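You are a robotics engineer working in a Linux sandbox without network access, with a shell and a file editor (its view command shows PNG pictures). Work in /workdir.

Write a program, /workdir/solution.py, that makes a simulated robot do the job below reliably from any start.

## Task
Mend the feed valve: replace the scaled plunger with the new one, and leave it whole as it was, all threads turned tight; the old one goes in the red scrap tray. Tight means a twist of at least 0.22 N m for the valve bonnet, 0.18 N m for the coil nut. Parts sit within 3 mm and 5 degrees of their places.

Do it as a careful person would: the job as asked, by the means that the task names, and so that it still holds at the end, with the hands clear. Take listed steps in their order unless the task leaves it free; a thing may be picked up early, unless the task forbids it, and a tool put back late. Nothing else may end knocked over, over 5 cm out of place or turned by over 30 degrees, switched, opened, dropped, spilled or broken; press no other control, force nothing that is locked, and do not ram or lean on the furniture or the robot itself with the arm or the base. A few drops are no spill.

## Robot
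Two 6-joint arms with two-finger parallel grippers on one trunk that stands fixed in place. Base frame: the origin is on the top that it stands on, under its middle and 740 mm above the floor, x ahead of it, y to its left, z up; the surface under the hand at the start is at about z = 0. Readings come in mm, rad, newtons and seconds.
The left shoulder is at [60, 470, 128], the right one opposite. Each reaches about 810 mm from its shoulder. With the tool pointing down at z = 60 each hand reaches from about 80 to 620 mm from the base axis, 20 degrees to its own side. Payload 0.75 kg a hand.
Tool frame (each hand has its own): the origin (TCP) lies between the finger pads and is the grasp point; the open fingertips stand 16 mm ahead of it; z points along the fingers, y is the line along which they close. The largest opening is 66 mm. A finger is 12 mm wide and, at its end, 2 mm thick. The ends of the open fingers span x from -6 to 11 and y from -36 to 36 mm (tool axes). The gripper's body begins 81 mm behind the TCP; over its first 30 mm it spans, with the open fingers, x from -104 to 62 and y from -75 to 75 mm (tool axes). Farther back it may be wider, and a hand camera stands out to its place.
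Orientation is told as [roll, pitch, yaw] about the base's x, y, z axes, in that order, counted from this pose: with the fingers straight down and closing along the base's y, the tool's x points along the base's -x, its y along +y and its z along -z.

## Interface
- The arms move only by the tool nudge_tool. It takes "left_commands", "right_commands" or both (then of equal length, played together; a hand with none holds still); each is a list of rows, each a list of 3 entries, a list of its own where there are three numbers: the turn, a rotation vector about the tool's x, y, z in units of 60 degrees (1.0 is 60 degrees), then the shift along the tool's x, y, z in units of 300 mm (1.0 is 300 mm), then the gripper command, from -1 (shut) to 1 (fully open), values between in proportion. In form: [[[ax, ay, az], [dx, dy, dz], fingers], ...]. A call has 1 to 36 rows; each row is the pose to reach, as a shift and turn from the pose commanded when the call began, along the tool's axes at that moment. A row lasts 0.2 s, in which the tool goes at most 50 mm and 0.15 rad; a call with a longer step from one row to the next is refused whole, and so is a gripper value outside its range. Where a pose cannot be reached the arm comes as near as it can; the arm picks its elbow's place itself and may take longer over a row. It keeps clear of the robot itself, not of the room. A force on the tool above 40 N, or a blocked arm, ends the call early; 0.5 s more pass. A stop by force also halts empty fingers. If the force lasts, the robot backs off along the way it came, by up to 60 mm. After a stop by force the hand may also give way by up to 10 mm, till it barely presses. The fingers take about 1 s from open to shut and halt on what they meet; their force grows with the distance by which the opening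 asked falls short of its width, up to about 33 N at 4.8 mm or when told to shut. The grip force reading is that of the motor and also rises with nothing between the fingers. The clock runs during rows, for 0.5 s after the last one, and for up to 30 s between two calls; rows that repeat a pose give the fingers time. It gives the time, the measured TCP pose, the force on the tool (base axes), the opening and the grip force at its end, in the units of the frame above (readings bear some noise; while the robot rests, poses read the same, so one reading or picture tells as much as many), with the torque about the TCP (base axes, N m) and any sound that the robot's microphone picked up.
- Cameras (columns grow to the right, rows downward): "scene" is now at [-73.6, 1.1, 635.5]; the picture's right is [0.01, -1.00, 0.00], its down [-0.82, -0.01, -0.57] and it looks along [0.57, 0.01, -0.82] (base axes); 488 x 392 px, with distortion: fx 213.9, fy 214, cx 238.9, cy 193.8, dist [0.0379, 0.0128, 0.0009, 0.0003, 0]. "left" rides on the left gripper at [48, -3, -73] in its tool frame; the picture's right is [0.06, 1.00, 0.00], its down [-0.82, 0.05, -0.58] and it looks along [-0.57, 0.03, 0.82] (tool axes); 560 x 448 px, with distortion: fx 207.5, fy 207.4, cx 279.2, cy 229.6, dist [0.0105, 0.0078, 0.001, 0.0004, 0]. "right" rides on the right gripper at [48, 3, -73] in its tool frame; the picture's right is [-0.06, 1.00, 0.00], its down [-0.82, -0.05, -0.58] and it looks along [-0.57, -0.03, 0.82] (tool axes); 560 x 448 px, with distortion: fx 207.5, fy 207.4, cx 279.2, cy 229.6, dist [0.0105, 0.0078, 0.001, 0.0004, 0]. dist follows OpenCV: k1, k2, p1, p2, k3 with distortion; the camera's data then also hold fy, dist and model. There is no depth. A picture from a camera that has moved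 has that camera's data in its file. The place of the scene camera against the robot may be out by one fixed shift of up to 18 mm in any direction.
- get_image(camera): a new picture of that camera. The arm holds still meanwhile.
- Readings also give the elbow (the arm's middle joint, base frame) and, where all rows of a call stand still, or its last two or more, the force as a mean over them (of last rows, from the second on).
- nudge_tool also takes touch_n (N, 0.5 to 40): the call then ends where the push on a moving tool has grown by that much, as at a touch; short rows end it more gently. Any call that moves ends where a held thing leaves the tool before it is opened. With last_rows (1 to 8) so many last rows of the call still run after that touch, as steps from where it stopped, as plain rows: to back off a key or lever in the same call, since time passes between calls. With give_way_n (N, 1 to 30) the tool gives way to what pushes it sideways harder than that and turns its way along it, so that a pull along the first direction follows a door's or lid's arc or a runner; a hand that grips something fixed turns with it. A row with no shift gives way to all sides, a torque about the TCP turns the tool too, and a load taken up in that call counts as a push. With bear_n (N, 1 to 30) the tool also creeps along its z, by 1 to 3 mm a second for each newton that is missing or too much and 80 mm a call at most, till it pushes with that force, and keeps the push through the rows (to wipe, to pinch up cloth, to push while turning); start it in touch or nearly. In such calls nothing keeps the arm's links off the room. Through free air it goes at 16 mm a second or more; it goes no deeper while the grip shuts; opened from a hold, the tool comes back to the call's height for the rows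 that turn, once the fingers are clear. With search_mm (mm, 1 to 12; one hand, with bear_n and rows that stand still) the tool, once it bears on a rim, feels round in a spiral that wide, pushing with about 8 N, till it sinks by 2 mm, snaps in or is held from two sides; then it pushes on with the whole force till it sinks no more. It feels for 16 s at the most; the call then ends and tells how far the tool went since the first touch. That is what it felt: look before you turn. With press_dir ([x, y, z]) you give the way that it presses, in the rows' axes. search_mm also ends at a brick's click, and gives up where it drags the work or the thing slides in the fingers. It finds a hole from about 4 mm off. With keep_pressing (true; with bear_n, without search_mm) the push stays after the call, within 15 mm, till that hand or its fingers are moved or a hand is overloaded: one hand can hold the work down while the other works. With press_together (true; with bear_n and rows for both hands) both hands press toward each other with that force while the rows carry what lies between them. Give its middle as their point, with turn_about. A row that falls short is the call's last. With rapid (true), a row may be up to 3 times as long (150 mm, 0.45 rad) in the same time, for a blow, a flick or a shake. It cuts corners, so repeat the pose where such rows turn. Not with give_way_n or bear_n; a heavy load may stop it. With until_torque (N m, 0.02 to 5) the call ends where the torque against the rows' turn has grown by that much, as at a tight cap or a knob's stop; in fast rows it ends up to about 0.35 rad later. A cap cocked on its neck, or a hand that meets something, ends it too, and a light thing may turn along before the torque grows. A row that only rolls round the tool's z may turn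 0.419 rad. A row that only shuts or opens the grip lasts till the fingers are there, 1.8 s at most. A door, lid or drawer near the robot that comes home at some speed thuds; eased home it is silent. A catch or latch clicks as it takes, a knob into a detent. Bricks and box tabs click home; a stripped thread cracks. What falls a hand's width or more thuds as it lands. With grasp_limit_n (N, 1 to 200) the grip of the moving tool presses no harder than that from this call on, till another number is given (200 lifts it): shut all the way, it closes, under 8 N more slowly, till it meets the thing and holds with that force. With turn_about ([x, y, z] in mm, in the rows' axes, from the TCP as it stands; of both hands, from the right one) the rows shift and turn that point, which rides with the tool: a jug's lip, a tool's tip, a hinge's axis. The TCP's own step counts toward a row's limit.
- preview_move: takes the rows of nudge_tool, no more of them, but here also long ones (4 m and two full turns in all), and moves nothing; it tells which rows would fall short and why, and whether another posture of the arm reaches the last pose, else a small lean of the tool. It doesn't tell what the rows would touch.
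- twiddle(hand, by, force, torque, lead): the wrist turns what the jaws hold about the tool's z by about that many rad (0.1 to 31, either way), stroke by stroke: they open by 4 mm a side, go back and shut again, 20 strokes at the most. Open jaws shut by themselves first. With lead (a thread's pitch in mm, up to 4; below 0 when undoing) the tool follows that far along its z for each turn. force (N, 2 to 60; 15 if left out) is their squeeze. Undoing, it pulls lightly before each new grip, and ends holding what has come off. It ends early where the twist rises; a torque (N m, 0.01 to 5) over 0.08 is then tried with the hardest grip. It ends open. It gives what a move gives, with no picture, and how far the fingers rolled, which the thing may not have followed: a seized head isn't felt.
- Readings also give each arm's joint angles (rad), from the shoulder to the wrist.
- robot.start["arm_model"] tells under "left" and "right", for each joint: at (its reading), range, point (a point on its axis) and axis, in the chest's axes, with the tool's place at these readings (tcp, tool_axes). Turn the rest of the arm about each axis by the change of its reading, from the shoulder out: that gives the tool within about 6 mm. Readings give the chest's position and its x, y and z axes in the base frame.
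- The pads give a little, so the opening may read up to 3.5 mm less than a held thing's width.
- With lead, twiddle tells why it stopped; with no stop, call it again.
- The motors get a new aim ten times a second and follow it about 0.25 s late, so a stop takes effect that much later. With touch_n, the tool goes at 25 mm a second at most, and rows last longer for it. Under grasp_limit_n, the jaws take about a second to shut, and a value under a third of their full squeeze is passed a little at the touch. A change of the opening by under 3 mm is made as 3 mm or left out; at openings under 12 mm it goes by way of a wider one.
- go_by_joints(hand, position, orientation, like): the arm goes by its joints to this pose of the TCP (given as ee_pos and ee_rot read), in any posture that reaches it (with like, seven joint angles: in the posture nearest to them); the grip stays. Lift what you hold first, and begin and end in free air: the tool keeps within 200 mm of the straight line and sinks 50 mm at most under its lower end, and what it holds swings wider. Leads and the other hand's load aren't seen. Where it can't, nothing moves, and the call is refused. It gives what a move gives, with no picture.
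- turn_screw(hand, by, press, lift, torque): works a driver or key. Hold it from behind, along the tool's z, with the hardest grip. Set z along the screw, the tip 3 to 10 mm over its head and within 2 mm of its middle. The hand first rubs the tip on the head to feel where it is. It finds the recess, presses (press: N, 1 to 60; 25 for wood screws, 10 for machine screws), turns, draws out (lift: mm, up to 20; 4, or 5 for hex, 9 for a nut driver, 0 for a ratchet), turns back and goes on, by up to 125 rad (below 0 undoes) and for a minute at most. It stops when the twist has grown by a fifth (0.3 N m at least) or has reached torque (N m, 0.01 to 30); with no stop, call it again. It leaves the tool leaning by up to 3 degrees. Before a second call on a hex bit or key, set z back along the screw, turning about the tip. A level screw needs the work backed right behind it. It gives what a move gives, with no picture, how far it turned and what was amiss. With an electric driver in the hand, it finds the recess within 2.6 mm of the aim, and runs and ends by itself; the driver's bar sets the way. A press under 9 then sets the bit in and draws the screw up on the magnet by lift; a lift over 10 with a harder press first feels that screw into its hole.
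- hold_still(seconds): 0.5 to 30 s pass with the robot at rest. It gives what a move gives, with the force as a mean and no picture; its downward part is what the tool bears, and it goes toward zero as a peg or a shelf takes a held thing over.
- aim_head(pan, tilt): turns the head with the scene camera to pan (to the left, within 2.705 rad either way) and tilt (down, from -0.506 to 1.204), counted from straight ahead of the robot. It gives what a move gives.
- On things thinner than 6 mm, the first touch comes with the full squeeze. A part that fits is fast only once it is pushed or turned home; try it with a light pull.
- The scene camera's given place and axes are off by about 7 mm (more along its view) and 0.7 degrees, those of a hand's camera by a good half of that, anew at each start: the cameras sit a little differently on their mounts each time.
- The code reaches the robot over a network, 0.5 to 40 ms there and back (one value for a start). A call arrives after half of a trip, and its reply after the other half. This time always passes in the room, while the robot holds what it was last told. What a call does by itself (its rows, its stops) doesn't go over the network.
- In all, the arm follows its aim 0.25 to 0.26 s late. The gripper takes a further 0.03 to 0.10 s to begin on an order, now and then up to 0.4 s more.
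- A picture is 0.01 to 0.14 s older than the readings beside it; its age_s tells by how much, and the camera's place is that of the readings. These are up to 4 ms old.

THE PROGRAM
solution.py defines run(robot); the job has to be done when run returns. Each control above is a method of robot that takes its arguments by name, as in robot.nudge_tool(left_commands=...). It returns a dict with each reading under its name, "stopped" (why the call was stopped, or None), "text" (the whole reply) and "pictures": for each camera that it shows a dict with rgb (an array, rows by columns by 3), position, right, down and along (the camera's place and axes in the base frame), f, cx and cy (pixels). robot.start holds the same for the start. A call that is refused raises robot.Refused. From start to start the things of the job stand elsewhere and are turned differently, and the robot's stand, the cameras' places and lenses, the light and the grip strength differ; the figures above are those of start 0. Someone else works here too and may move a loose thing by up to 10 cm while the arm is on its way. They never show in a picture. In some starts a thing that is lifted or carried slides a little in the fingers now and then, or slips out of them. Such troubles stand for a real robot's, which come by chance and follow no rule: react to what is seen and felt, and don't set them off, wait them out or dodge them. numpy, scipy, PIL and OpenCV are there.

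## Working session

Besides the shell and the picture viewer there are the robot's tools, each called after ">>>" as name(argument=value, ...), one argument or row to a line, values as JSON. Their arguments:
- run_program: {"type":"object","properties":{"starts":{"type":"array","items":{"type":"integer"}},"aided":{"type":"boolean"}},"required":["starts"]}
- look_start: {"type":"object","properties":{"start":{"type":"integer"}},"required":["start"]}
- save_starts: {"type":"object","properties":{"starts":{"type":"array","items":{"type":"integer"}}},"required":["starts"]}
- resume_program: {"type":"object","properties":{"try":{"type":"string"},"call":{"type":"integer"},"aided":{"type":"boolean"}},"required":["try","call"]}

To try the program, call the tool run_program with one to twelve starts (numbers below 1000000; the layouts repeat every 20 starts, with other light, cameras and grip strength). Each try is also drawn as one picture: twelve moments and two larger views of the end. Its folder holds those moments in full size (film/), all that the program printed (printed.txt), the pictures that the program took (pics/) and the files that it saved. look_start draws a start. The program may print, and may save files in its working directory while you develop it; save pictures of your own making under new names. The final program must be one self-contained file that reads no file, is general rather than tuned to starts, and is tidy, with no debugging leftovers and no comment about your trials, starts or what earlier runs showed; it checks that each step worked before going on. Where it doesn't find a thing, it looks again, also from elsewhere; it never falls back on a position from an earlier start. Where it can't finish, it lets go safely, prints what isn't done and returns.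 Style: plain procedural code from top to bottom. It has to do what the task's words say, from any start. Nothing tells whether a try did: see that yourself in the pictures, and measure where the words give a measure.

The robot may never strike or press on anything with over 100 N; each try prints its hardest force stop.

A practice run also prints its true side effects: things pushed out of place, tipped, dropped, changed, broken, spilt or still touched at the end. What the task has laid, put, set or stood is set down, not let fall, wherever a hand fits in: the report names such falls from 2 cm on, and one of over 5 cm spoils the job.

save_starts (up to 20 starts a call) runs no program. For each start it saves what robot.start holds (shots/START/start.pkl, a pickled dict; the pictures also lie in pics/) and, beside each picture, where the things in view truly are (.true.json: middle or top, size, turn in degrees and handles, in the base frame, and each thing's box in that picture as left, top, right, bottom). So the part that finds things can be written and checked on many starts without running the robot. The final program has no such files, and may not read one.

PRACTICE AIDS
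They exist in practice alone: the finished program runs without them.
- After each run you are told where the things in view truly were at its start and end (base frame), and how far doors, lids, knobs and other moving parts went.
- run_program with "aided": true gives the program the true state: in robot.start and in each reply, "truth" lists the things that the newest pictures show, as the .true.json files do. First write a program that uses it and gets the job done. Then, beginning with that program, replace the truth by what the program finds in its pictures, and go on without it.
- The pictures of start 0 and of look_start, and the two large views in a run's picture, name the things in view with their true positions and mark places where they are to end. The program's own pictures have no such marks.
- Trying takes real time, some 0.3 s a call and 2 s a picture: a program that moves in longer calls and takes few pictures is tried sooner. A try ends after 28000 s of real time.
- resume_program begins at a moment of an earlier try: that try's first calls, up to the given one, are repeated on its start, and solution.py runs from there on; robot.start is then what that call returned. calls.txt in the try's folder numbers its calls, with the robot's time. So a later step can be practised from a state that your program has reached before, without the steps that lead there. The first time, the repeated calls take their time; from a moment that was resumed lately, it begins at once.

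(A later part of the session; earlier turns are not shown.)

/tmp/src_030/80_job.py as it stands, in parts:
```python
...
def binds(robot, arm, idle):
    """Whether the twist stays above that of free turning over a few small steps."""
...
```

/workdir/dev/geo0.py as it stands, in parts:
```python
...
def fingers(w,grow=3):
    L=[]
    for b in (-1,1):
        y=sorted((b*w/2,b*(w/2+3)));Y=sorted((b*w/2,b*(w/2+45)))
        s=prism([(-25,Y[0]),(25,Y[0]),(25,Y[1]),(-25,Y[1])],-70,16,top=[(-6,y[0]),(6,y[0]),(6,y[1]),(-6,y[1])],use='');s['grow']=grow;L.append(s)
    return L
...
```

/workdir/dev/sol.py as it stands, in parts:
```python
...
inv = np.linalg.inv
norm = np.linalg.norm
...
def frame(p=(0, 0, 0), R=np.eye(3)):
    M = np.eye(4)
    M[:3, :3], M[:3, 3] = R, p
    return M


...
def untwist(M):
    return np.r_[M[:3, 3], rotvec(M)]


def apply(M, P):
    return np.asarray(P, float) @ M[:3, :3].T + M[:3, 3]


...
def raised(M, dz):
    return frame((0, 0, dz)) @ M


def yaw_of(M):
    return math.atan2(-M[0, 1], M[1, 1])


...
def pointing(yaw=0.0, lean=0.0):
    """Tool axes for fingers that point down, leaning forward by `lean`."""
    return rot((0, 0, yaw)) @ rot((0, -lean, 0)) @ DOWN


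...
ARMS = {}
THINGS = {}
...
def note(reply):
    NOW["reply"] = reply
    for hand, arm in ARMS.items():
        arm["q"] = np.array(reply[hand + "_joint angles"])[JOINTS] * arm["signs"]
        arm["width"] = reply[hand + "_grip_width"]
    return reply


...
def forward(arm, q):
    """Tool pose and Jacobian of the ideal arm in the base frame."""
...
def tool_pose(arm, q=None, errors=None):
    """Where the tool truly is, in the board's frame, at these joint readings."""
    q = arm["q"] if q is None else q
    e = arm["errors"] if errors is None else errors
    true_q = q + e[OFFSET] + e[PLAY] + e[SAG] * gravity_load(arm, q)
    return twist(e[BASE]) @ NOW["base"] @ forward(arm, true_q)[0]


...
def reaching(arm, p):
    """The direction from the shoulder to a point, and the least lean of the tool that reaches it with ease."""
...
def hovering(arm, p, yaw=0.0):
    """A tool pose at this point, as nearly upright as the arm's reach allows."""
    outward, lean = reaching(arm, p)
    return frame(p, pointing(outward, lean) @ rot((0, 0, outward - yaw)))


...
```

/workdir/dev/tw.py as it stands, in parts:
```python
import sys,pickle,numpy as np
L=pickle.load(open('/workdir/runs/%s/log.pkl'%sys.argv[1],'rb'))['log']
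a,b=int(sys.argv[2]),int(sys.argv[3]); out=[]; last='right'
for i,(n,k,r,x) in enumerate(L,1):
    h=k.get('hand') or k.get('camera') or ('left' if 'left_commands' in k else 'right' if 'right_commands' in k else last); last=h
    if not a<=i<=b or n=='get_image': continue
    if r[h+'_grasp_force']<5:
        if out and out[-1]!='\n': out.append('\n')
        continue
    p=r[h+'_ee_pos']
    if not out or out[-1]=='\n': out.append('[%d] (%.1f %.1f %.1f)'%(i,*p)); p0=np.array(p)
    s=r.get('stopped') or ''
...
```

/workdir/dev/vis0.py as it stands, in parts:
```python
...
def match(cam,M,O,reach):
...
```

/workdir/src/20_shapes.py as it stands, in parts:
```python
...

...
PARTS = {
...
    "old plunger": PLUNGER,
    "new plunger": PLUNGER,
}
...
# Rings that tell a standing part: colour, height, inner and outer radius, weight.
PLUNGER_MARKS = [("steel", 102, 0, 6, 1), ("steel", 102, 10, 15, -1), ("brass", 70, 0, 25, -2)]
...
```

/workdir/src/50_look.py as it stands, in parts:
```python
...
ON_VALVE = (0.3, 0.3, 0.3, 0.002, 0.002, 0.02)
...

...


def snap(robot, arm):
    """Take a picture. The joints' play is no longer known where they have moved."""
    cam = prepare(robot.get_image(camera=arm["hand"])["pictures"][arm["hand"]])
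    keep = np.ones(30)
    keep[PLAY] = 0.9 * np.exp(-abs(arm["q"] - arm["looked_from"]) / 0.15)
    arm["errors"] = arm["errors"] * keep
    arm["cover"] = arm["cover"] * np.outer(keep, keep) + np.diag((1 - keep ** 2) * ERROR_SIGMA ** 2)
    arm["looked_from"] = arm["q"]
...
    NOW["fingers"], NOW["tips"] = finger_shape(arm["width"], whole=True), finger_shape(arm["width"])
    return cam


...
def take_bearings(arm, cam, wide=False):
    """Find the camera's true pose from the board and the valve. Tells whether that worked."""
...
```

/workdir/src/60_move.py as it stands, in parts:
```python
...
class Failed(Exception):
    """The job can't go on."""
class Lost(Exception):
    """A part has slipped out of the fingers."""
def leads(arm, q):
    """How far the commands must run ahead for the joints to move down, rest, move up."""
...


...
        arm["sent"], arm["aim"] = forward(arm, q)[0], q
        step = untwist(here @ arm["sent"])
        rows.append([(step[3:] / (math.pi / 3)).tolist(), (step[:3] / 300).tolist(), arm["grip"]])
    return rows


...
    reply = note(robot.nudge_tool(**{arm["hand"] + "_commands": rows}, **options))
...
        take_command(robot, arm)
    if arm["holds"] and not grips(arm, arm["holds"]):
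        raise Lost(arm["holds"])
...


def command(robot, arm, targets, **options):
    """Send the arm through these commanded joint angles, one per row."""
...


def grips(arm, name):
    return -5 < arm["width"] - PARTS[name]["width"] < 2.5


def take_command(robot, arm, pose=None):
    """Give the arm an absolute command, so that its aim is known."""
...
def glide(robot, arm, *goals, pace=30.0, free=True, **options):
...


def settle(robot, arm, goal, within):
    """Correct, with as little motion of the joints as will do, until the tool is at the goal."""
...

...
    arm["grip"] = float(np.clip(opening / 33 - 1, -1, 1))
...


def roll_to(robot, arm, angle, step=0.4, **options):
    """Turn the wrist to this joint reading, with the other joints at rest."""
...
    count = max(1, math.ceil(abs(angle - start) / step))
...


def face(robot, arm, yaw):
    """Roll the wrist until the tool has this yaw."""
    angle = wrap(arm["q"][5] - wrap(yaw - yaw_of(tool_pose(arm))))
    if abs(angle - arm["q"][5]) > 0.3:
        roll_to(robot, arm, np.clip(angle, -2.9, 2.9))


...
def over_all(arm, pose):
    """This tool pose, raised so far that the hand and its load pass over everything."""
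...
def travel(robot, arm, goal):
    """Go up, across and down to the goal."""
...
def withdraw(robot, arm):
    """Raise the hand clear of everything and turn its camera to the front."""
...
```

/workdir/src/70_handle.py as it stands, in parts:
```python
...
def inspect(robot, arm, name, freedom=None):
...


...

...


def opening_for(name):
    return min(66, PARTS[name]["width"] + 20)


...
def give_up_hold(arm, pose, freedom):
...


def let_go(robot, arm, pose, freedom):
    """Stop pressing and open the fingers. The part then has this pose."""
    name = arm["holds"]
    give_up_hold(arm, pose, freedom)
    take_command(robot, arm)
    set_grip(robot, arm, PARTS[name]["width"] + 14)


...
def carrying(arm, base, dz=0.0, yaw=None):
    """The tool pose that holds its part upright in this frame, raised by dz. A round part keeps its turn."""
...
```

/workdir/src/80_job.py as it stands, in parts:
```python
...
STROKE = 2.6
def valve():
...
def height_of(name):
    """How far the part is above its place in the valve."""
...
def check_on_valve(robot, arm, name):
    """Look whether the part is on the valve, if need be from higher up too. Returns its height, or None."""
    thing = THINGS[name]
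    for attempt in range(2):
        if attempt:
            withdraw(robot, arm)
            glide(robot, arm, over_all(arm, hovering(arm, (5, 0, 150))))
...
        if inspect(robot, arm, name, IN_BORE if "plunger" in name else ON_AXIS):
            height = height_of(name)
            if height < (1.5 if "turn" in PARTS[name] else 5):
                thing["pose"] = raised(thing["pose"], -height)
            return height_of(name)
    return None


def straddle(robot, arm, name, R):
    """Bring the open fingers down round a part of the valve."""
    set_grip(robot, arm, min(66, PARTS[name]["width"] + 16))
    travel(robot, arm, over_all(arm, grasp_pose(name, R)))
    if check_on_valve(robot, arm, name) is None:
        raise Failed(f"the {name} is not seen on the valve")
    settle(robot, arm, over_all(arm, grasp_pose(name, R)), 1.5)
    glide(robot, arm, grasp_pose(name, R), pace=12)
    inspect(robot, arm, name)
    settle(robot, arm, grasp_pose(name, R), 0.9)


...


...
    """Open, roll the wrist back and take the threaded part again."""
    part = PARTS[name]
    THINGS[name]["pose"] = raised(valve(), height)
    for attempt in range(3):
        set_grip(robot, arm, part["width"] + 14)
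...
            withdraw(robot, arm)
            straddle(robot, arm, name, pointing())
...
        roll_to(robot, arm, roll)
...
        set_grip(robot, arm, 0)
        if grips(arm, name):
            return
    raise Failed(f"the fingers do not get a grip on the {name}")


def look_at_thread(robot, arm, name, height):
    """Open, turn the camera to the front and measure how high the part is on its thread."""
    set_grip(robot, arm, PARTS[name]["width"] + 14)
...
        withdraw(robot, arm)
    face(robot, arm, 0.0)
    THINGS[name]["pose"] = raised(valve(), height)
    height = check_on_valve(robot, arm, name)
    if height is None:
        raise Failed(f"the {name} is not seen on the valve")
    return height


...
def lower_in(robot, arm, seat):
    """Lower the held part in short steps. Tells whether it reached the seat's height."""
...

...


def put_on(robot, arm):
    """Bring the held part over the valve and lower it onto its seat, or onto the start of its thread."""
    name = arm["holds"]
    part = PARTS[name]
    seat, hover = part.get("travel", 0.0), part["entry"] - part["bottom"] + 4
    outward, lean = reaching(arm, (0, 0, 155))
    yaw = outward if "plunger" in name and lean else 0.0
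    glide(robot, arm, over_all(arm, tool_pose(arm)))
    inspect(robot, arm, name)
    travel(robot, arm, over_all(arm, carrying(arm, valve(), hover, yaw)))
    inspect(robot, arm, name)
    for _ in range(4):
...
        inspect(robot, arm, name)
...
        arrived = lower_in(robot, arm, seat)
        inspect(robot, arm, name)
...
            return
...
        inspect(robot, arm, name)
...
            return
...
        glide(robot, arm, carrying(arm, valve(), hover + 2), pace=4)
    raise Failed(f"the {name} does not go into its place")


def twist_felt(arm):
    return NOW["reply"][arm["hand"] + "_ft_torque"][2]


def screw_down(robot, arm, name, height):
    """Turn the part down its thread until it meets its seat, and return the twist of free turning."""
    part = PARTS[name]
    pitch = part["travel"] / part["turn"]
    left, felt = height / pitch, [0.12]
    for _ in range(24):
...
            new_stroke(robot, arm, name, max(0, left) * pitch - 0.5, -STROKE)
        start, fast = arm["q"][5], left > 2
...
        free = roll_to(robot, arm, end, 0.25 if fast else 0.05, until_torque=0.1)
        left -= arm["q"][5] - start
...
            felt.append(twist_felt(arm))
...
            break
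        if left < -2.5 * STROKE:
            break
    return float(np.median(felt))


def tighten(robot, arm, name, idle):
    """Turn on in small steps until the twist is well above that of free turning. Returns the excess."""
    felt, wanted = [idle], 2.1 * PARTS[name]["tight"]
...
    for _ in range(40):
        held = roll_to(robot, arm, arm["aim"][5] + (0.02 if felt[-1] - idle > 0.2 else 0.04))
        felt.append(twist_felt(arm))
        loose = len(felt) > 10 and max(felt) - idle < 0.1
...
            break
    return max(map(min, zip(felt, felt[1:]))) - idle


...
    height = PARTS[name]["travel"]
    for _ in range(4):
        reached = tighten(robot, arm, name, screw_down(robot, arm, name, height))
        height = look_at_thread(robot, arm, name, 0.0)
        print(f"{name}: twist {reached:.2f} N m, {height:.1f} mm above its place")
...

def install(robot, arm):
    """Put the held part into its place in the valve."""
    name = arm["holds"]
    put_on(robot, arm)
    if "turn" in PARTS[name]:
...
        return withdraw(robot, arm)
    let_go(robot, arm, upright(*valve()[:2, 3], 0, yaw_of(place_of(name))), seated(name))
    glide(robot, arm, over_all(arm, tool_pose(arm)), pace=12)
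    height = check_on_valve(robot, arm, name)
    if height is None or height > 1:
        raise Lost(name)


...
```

View /tmp/m.png

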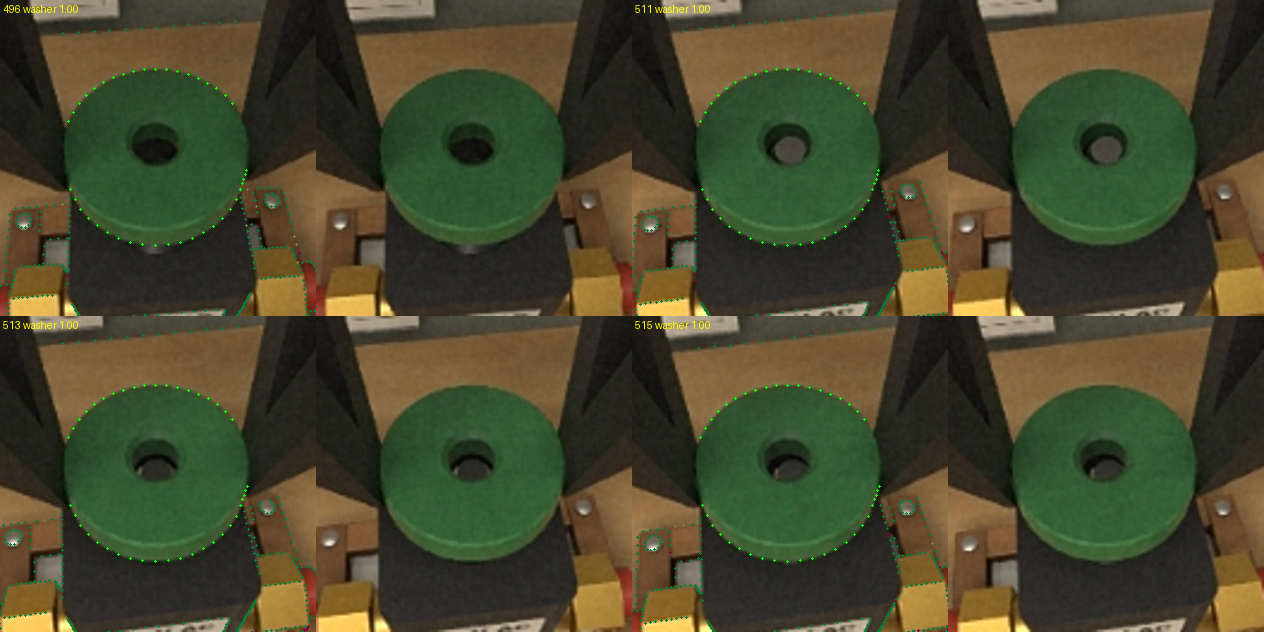

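```bash
cd /workdir && rm -rf /tmp/src_030 && cp -r src /tmp/src_030 && python3 - <<'E'
def sub(p,a,b,n=1):
    s=open(p).read(); assert s.count(a)>=1,(p,a); open(p,'w').write(s.replace(a,b))
def between(p,a,b,new):
    s=open(p).read(); i=s.index(a); j=s.index(b,i); open(p,'w').write(s[:i]+new+s[j:])
p='src/60_move.py'
between(p,'def command(','def grips(','''def rows_to(arm, targets):
    """The rows that lead from the last command through these commanded joint angles."""
    here, rows = inv(arm["sent"]), []
    for q in targets:
        arm["sent"], arm["aim"] = forward(arm, q)[0], q
        step = untwist(here @ arm["sent"])
        rows.append([(step[3:] / (math.pi / 3)).tolist(), (step[:3] / 300).tolist(), arm["grip"]])
    return rows


def send(robot, arm, rows, **options):
    """Play these rows. Tells whether they ran to their end."""
    reply = note(robot.nudge_tool(**{arm["hand"] + "_commands": rows}, **options))
    if reply["stopped"] or "search_mm" in options:
        take_command(robot, arm)
    if arm["holds"] and not grips(arm, arm["holds"]):
        raise Lost(arm["holds"])
    return not reply["stopped"]


def command(robot, arm, targets, **options):
    """Send the arm through these commanded joint angles, one per row."""
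    return all(send(robot, arm, rows_to(arm, targets[k:k + 36]), **options) for k in range(0, len(targets), 36))


''')
between(p,'def set_grip(','def face(','''def set_grip(robot, arm, opening):
    """Let the joints rest, then open or shut the fingers."""
    rest = rows_to(arm, [arm["q"] + leads(arm, arm["q"])[1]])[0]
    arm["grip"] = float(np.clip(opening / 33 - 1, -1, 1))
    send(robot, arm, [rest] + [rest[:2] + [arm["grip"]]] * 2)


def roll_to(robot, arm, angle, step=0.4, **options):
    """Turn the wrist to this joint reading, with the other joints at rest."""
    rest, start = arm["aim"][:5], arm["aim"][5]
    count = max(1, math.ceil(abs(angle - start) / step))
    return command(robot, arm, [np.r_[rest, a] for a in np.linspace(start, angle, count + 1)[1:]], **options)


''')
p='src/20_shapes.py'
between(p,'# bottom: its lowest','# Rings that tell','''# bottom: its lowest point; grip: the height of the TCP that holds it; entry: the top of what it goes
# onto or into. Threaded parts have their thread's travel (mm) and turn (rad), and the twist that is tight (N m).
PLUNGER = dict(bottom=58.5, width=14, grip=99, entry=74)
PARTS = {
    "nut": dict(bottom=129.7, width=28.3, grip=149, entry=145, travel=7.8, turn=39.0, tight=0.18),
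    "washer": dict(bottom=121.8, width=36, grip=138.8, entry=145),
    "coil": dict(bottom=78.6, width=44, grip=103, entry=145),
    "bonnet": dict(bottom=58, width=43, grip=79, entry=111, travel=6.0, turn=18.8, tight=0.22),
    "old plunger": PLUNGER,
    "new plunger": PLUNGER,
}
PAD_MIDDLE = 3.8
''')
p='src/70_handle.py'
between(p,'def grasp_pose(','def opening_for','''def grasp_pose(name, R, off=PAD_MIDDLE):
    """The tool pose that has the part's axis this far along the tool's x."""
    return frame(apply(THINGS[name]["pose"], (0, 0, PARTS[name]["grip"])) - R[:, 0] * off, R)


''')
sub(p,'''    name = arm["holds"]
    give_up_hold(arm, pose, freedom)
    take_command(robot, arm)
''','''    name = arm["holds"]
    give_up_hold(arm, pose, freedom)
    take_command(robot, arm)
''')
p='src/50_look.py'
sub(p,'''    arm["looked_from"] = arm["q"]
''','''    arm["looked_from"] = arm["q"]
    allow_shift(arm, 0.15)
''')
sub(p,'''def snap(robot, arm):''','''def allow_shift(arm, size):
    """Allow that the board has slid by about this much."""
    arm["cover"] = arm["cover"] + np.diag(np.r_[size, size, 0, 0, 0, size / 400, np.zeros(24)] ** 2)


def snap(robot, arm):''')
p='src/80_job.py'
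sub(p,'''            glide(robot, arm, over_all(arm, hovering(arm, (5, 0, 150))))
''','''            glide(robot, arm, over_all(arm, hovering(arm, (5, 0, 150))))
            for each in ARMS.values():
                allow_shift(each, 5)
            take_bearings(arm, snap(robot, arm), wide=True)
''')
between(p,'def new_stroke(','def look_at_thread','''def off_axis(arm):
    return norm(tool_pose(arm)[:2, 3] - valve()[:2, 3])


def new_stroke(robot, arm, name, height, roll, off=0.0):
    """Open, roll the wrist back and take the threaded part again."""
    part = PARTS[name]
    THINGS[name]["pose"] = raised(valve(), height)
    for attempt in range(3):
        set_grip(robot, arm, part["width"] + 14)
        if attempt or off_axis(arm) > 8 or tool_pose(arm)[2, 2] > -0.997:
            withdraw(robot, arm)
            straddle(robot, arm, name, pointing())
        if off_axis(arm) > 2.5:
            settle(robot, arm, grasp_pose(name, pointing(yaw_of(tool_pose(arm))), 0.0), 2.0)
        roll_to(robot, arm, roll)
        settle(robot, arm, grasp_pose(name, pointing(yaw_of(tool_pose(arm))), off), 1.2)
        set_grip(robot, arm, 0)
        if grips(arm, name):
            return
    raise Failed(f"the fingers do not get a grip on the {name}")


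''')
sub(p,'''    if norm(tool_pose(arm)[:2, 3] - valve()[:2, 3]) > 4.5:
        withdraw''','''    if off_axis(arm) > 4.5:
        withdraw''')
between(p,'def put_on(','def twist_felt','''def feel_in(robot, arm):
    """Press the held part lightly on the rim that stops it, and feel round until it sinks."""
    down = tool_pose(arm)[:3, :3].T @ (0, 0, -1)
    send(robot, arm, rows_to(arm, [arm["aim"]] * 2), bear_n=3, search_mm=3, press_dir=down.tolist())


def put_on(robot, arm):
    """Bring the held part over the valve and lower it onto its seat, or onto the start of its thread."""
    name = arm["holds"]
    part = PARTS[name]
    seat, hover = part.get("travel", 0.0), part["entry"] - part["bottom"] + 4
    outward, lean = reaching(arm, (0, 0, 155))
    yaw = outward if "plunger" in name and lean else 0.0
    glide(robot, arm, over_all(arm, tool_pose(arm)))
    inspect(robot, arm, name)
    travel(robot, arm, over_all(arm, carrying(arm, valve(), hover, yaw)))
    inspect(robot, arm, name)
    for _ in range(4):
        settle(robot, arm, carrying(arm, valve(), hover), 1.0)
        inspect(robot, arm, name)
        settle(robot, arm, carrying(arm, valve(), hover), 0.6)
        arrived = lower_in(robot, arm, seat)
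        inspect(robot, arm, name)
        if height_of(name) < seat + (3 if arrived else 1.5):
            return
        feel_in(robot, arm)
        inspect(robot, arm, name)
        if height_of(name) < seat + 3:
            return
        hover = height_of(name) + 5
        glide(robot, arm, carrying(arm, valve(), hover + 2), pace=4)
    raise Failed(f"the {name} does not go into its place")


''')
between(p,'def binds(','def install(','''def screw_down(robot, arm, name, height):
    """Turn the part down its thread until it meets its seat, and return the twist of free turning."""
    part = PARTS[name]
    pitch = part["travel"] / part["turn"]
    left, felt = height / pitch, [0.12]
    for _ in range(24):
        if arm["q"][5] > STROKE - 0.1 or not grips(arm, name) or off_axis(arm) > 3.5:
            new_stroke(robot, arm, name, max(0, left) * pitch - 0.5, -STROKE)
        start, fast = arm["q"][5], left > 2
        end = min(STROKE, start + (left - 1.5 if fast else 1.75))
        free = roll_to(robot, arm, end, 0.25 if fast else 0.05, until_torque=0.1)
        left -= arm["q"][5] - start
        if free and twist_felt(arm) < 0.27:
            felt.append(twist_felt(arm))
        elif left < 0.25 * part["turn"]:
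            break
        if left < -2.5 * STROKE:
            break
    return float(np.median(felt))


def tighten(robot, arm, name, idle):
    """Turn on in small steps until the twist is well above that of free turning. Returns the excess."""
    felt, wanted = [idle], 2.1 * PARTS[name]["tight"]
    new_stroke(robot, arm, name, 0.0, 0.0, PAD_MIDDLE - 1)
    for _ in range(40):
        held = roll_to(robot, arm, arm["aim"][5] + (0.02 if felt[-1] - idle > 0.2 else 0.04))
        felt.append(twist_felt(arm))
        loose = len(felt) > 10 and max(felt) - idle < 0.1
        if min(felt[-2:]) - idle > wanted or loose or not held or off_axis(arm) > 7:
            break
    return max(map(min, zip(felt, felt[1:]))) - idle


def screw_on(robot, arm, name):
    """Turn the part, which rests on the start of its thread, down and tight."""
    height = PARTS[name]["travel"]
    for _ in range(4):
        reached = tighten(robot, arm, name, screw_down(robot, arm, name, height))
        height = look_at_thread(robot, arm, name, 0.0)
        print(f"{name}: twist {reached:.2f} N m, {height:.1f} mm above its place")
        if reached > 1.4 * PARTS[name]["tight"] and height < 3:
            return
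    raise Failed(f"the {name} does not turn tight")


''')
sub(p,'''        screw_on(robot, arm)
''','''        let_go(robot, arm, raised(valve(), PARTS[name]["travel"]), ON_VALVE)
        screw_on(robot, arm, name)
''')
sub(p,'def straddle(robot, arm, name, R):','def straddle(robot, arm, name, R):')
E
cat > dev/slides.py <<'E'
import sys,re,glob,numpy as np
for d in sorted(sum([glob.glob('/workdir/runs/%s*'%a) for a in sys.argv[1:]],[])):
    try: T=open(d+'/trace.txt').read().split('\n')
    except: continue
    prev=None; out=[]
    for l,nxt in zip(T,T[1:]):
        if 'take_hold' in nxt: prev=None
        m=re.match(r'\[(\d+)\] inspect (\S)\+(.*?) \3 = (\w+).*inhand \[(.*?)\]',l)
        if m:
            v=np.array(m[5].split(),float)
            if m[4]=='False': out.append('%s %s FAIL'%(m[1],m[3]))
            elif prev is not None and abs(v-prev).max()>1.8: out.append('%s %s %s'%(m[1],m[3],np.round(v-prev,1)))
            prev=v
        if 'find_again' in l or 'feel_in' in l: out.append(l)
    print(d.split('/')[-1],'; '.join(out))
E
sed -i "s/'find_again','withdraw')/'find_again','withdraw','feel_in')/" dev/full.py; ./mk.sh dev/full.py; python3 dev/slides.py 029 030
```

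```text
029_start5 [93] > find_again r+nut nut; [108] > find_again r+nut nut
030_start11 
030_start12 
030_start13 
030_start14 
030_start15 
030_start16 
030_start17 
030_start19 [98] > find_again r+nut nut; 339 coil [0.1 0.  4.4]
030_start6 
```

>>> run_program(
  starts=[6],
)

```text
start 6: the program ran to its end; ended at 723 s after 473 calls; force stops 0; side effects: none; picture: runs/033_start6/film.png
truly, at the start (base frame, mm): new plunger middle [275.0, 2.0, 38.0], turned 3.0 degrees; valve coil middle [360.0, -20.0, 101.0], turned -90.0 degrees; coil washer middle [355.0, -20.0, 126.0], turned -90.0 degrees; valve bonnet middle [355.0, -20.0, 102.0], turned -90.0 degrees; coil nut middle [355.0, -20.0, 137.0], turned -90.0 degrees; red scrap tray top [405.0, 190.0, 16.0], turned -180.0 degrees; feed valve body middle [355.0, -20.0, 43.0], turned -90.0 degrees; red scrap tray middle [405.0, 190.0, 26.0], turned -90.0 degrees; valve kit board middle [355.0, -20.0, 14.0], turned -90.0 degrees; valve leaflet middle [646.0, 189.0, 133.0], turned -90.0 degrees; red plug middle [224.0, 438.0, 7.0], turned -90.0 degrees; red lead middle [381.0, 451.0, 3.0]; red plug middle [224.0, 462.0, 7.0], turned -90.0 degrees
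truly, at the end (base frame, mm): new plunger middle [355.0, -20.0, 84.0], turned -13.0 degrees; valve coil middle [359.0, -20.0, 101.0], turned -91.0 degrees; coil washer middle [355.0, -20.0, 126.0], turned -113.0 degrees; valve bonnet middle [355.0, -20.0, 102.0], turned 14.0 degrees; coil nut middle [355.0, -20.0, 137.0], turned 79.0 degrees; scaled plunger middle [405.0, 190.0, 42.0], turned -90.0 degrees; red scrap tray top [406.0, 190.0, 16.0], turned -180.0 degrees; red plug middle [224.0, 438.0, 7.0], turned -90.0 degrees; red plug middle [224.0, 462.0, 7.0], turned -90.0 degrees; yellow plug middle [224.0, 485.0, 7.0], turned -90.0 degrees; yellow plug middle [224.0, 509.0, 7.0], turned -90.0 degrees; red scrap tray middle [406.0, 190.0, 26.0], turned -90.0 degrees; red lead middle [381.0, 451.0, 3.0]; green plug middle [224.0, 532.0, 7.0], turned -90.0 degrees; yellow lead middle [381.0, 498.0, 3.0]; green plug middle [224.0, 556.0, 7.0], turned -90.0 degrees
bonnet: twist 0.64 N m, 0.0 mm above its place
nut: twist 0.41 N m, 0.0 mm above its place
```

```bash
cd /workdir && cat > dev/twr.sh <<'E'
#!/bin/bash
# twist lines of the screwing-on phases
cd /workdir
for r in "$@"; do echo "== $r"; awk '/> screw_on/{gsub(/[][]/,"",$1);a=$1} /tighten/{gsub(/[][]/,"",$1); print a,$1; a=$1}' runs/$r/trace.txt | while read a b; do python3 dev/tw.py $r $a $b | grep . | tail -${N:-3} | cut -c1-420; done; done
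E
chmod +x dev/twr.sh; N=12 dev/twr.sh 033_start6; python3 dev/tw.py 033_start6 28 85
```

```text
== 033_start6
[277] (356.3 -22.5 82.3) -2.58:-4/42.2 2.59:16/42.2 
 [281] (357.3 -22.2 82.2) -2.59:14/42.2 2.59:16/42.2 
 [286] (357.3 -22.2 79.6) -2.59:-3/42.5 2.59:15/42.5 
 [293] (356.5 -22.7 77.8) -2.60:-7/42.5 -0.84:14/42.5 0.53:-37/42.5 TQ g0.53:-8/42.5 
 [300] (358.3 -20.3 76.2) 0.01:3/42.5 0.04:42/42.5 0.06:43/42.5 0.07:44/42.5 0.09:44/42.5 0.11:48/42.5 0.14:47/42.5 0.15:45/42.5 0.17:43/42.5 0.20:28/42.2 0.24:28/42.2 0.28:18/41.8 0.33:15/41.4 0.35:49/41.4 0.37:51/41.4 0.39:54/41.4 0.41:49/41.4 0.43:49/41.4 0.45:50/41.4 0.46:61/41.4 0.48:79/41.4 0.50:83/41.4
[404] (358.8 -21.1 154.6) -2.59:2/26.3 2.59:14/26.3(-2,2) 
 [409] (357.6 -21.6 150.5) -2.59:5/26.3 2.59:9/26.3 
 [413] (358.2 -20.9 150.8) -2.59:12/26.3 2.58:9/26.3 
 [419] (358.3 -21.1 151.7) -2.58:3/26.3 2.59:14/26.3 
 [423] (357.6 -21.2 153.4) -2.58:13/26.6 2.59:13/26.6 
 [429] (357.0 -21.2 148.4) -2.59:1/26.6 2.59:10/26.6 
 [435] (357.4 -20.8 148.3) -2.59:3/27.0 2.59:13/27.0 
 [440] (357.3 -21.4 145.0) -2.59:-2/27.0 -1.35:-21/27.0 TQ g-1.35:-1/27.0 
 [446] (358.1 -20.0 144.6) -0.01:-7/26.3 0.01:27/26.3 0.05:37/26.3 0.07:36/26.3 0.09:38/26.3 0.11:38/26.3 0.13:39/26.3 0.15:37/26.3 0.17:38/26.3 0.19:43/26.3 0.21:45/26.3 0.23:44/26.3 0.25:48/26.3 0.26:49/26.3 0.29:43/26.3 0.31:48/26.3 0.33:51/26.3 0.35:48/26.3 0.36:51/26.3 0.39:49/26.3 0.41:50/26.3 0.43:53/26.3 0.45:54/26.3
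[36] (357.6 -21.4 146.1) 2.59:-3/27.0 2.01:-11/27.0 -2.58:-12/27.0 
 [44] (357.2 -19.8 145.9) 2.59:-2/27.0 2.01:-12/27.0 -2.59:-12/27.0(2,-1) 
 [50] (357.3 -21.0 148.3) 2.60:-2/26.6 2.01:-14/26.6 -2.58:-13/26.6 
 [55] (357.4 -21.6 150.4) 2.60:-4/26.6 2.01:-13/26.6 -2.59:-14/26.6 
 [60] (357.0 -22.3 150.9) 2.59:-12/26.3 2.01:-13/26.3 -2.58:-12/26.3 
 [65] (357.3 -21.3 150.8) 2.59:-7/26.3 2.01:-11/26.3 -2.58:-10/26.3 
 [71] (357.3 -21.1 153.6) 2.58:-4/26.3 2.01:-11/26.3 -2.58:-11/26.3 
 [78] (357.2 -21.5 154.7) 2.58:-1/26.6 2.01:-8/26.6 -2.58:-9/26.6 
```

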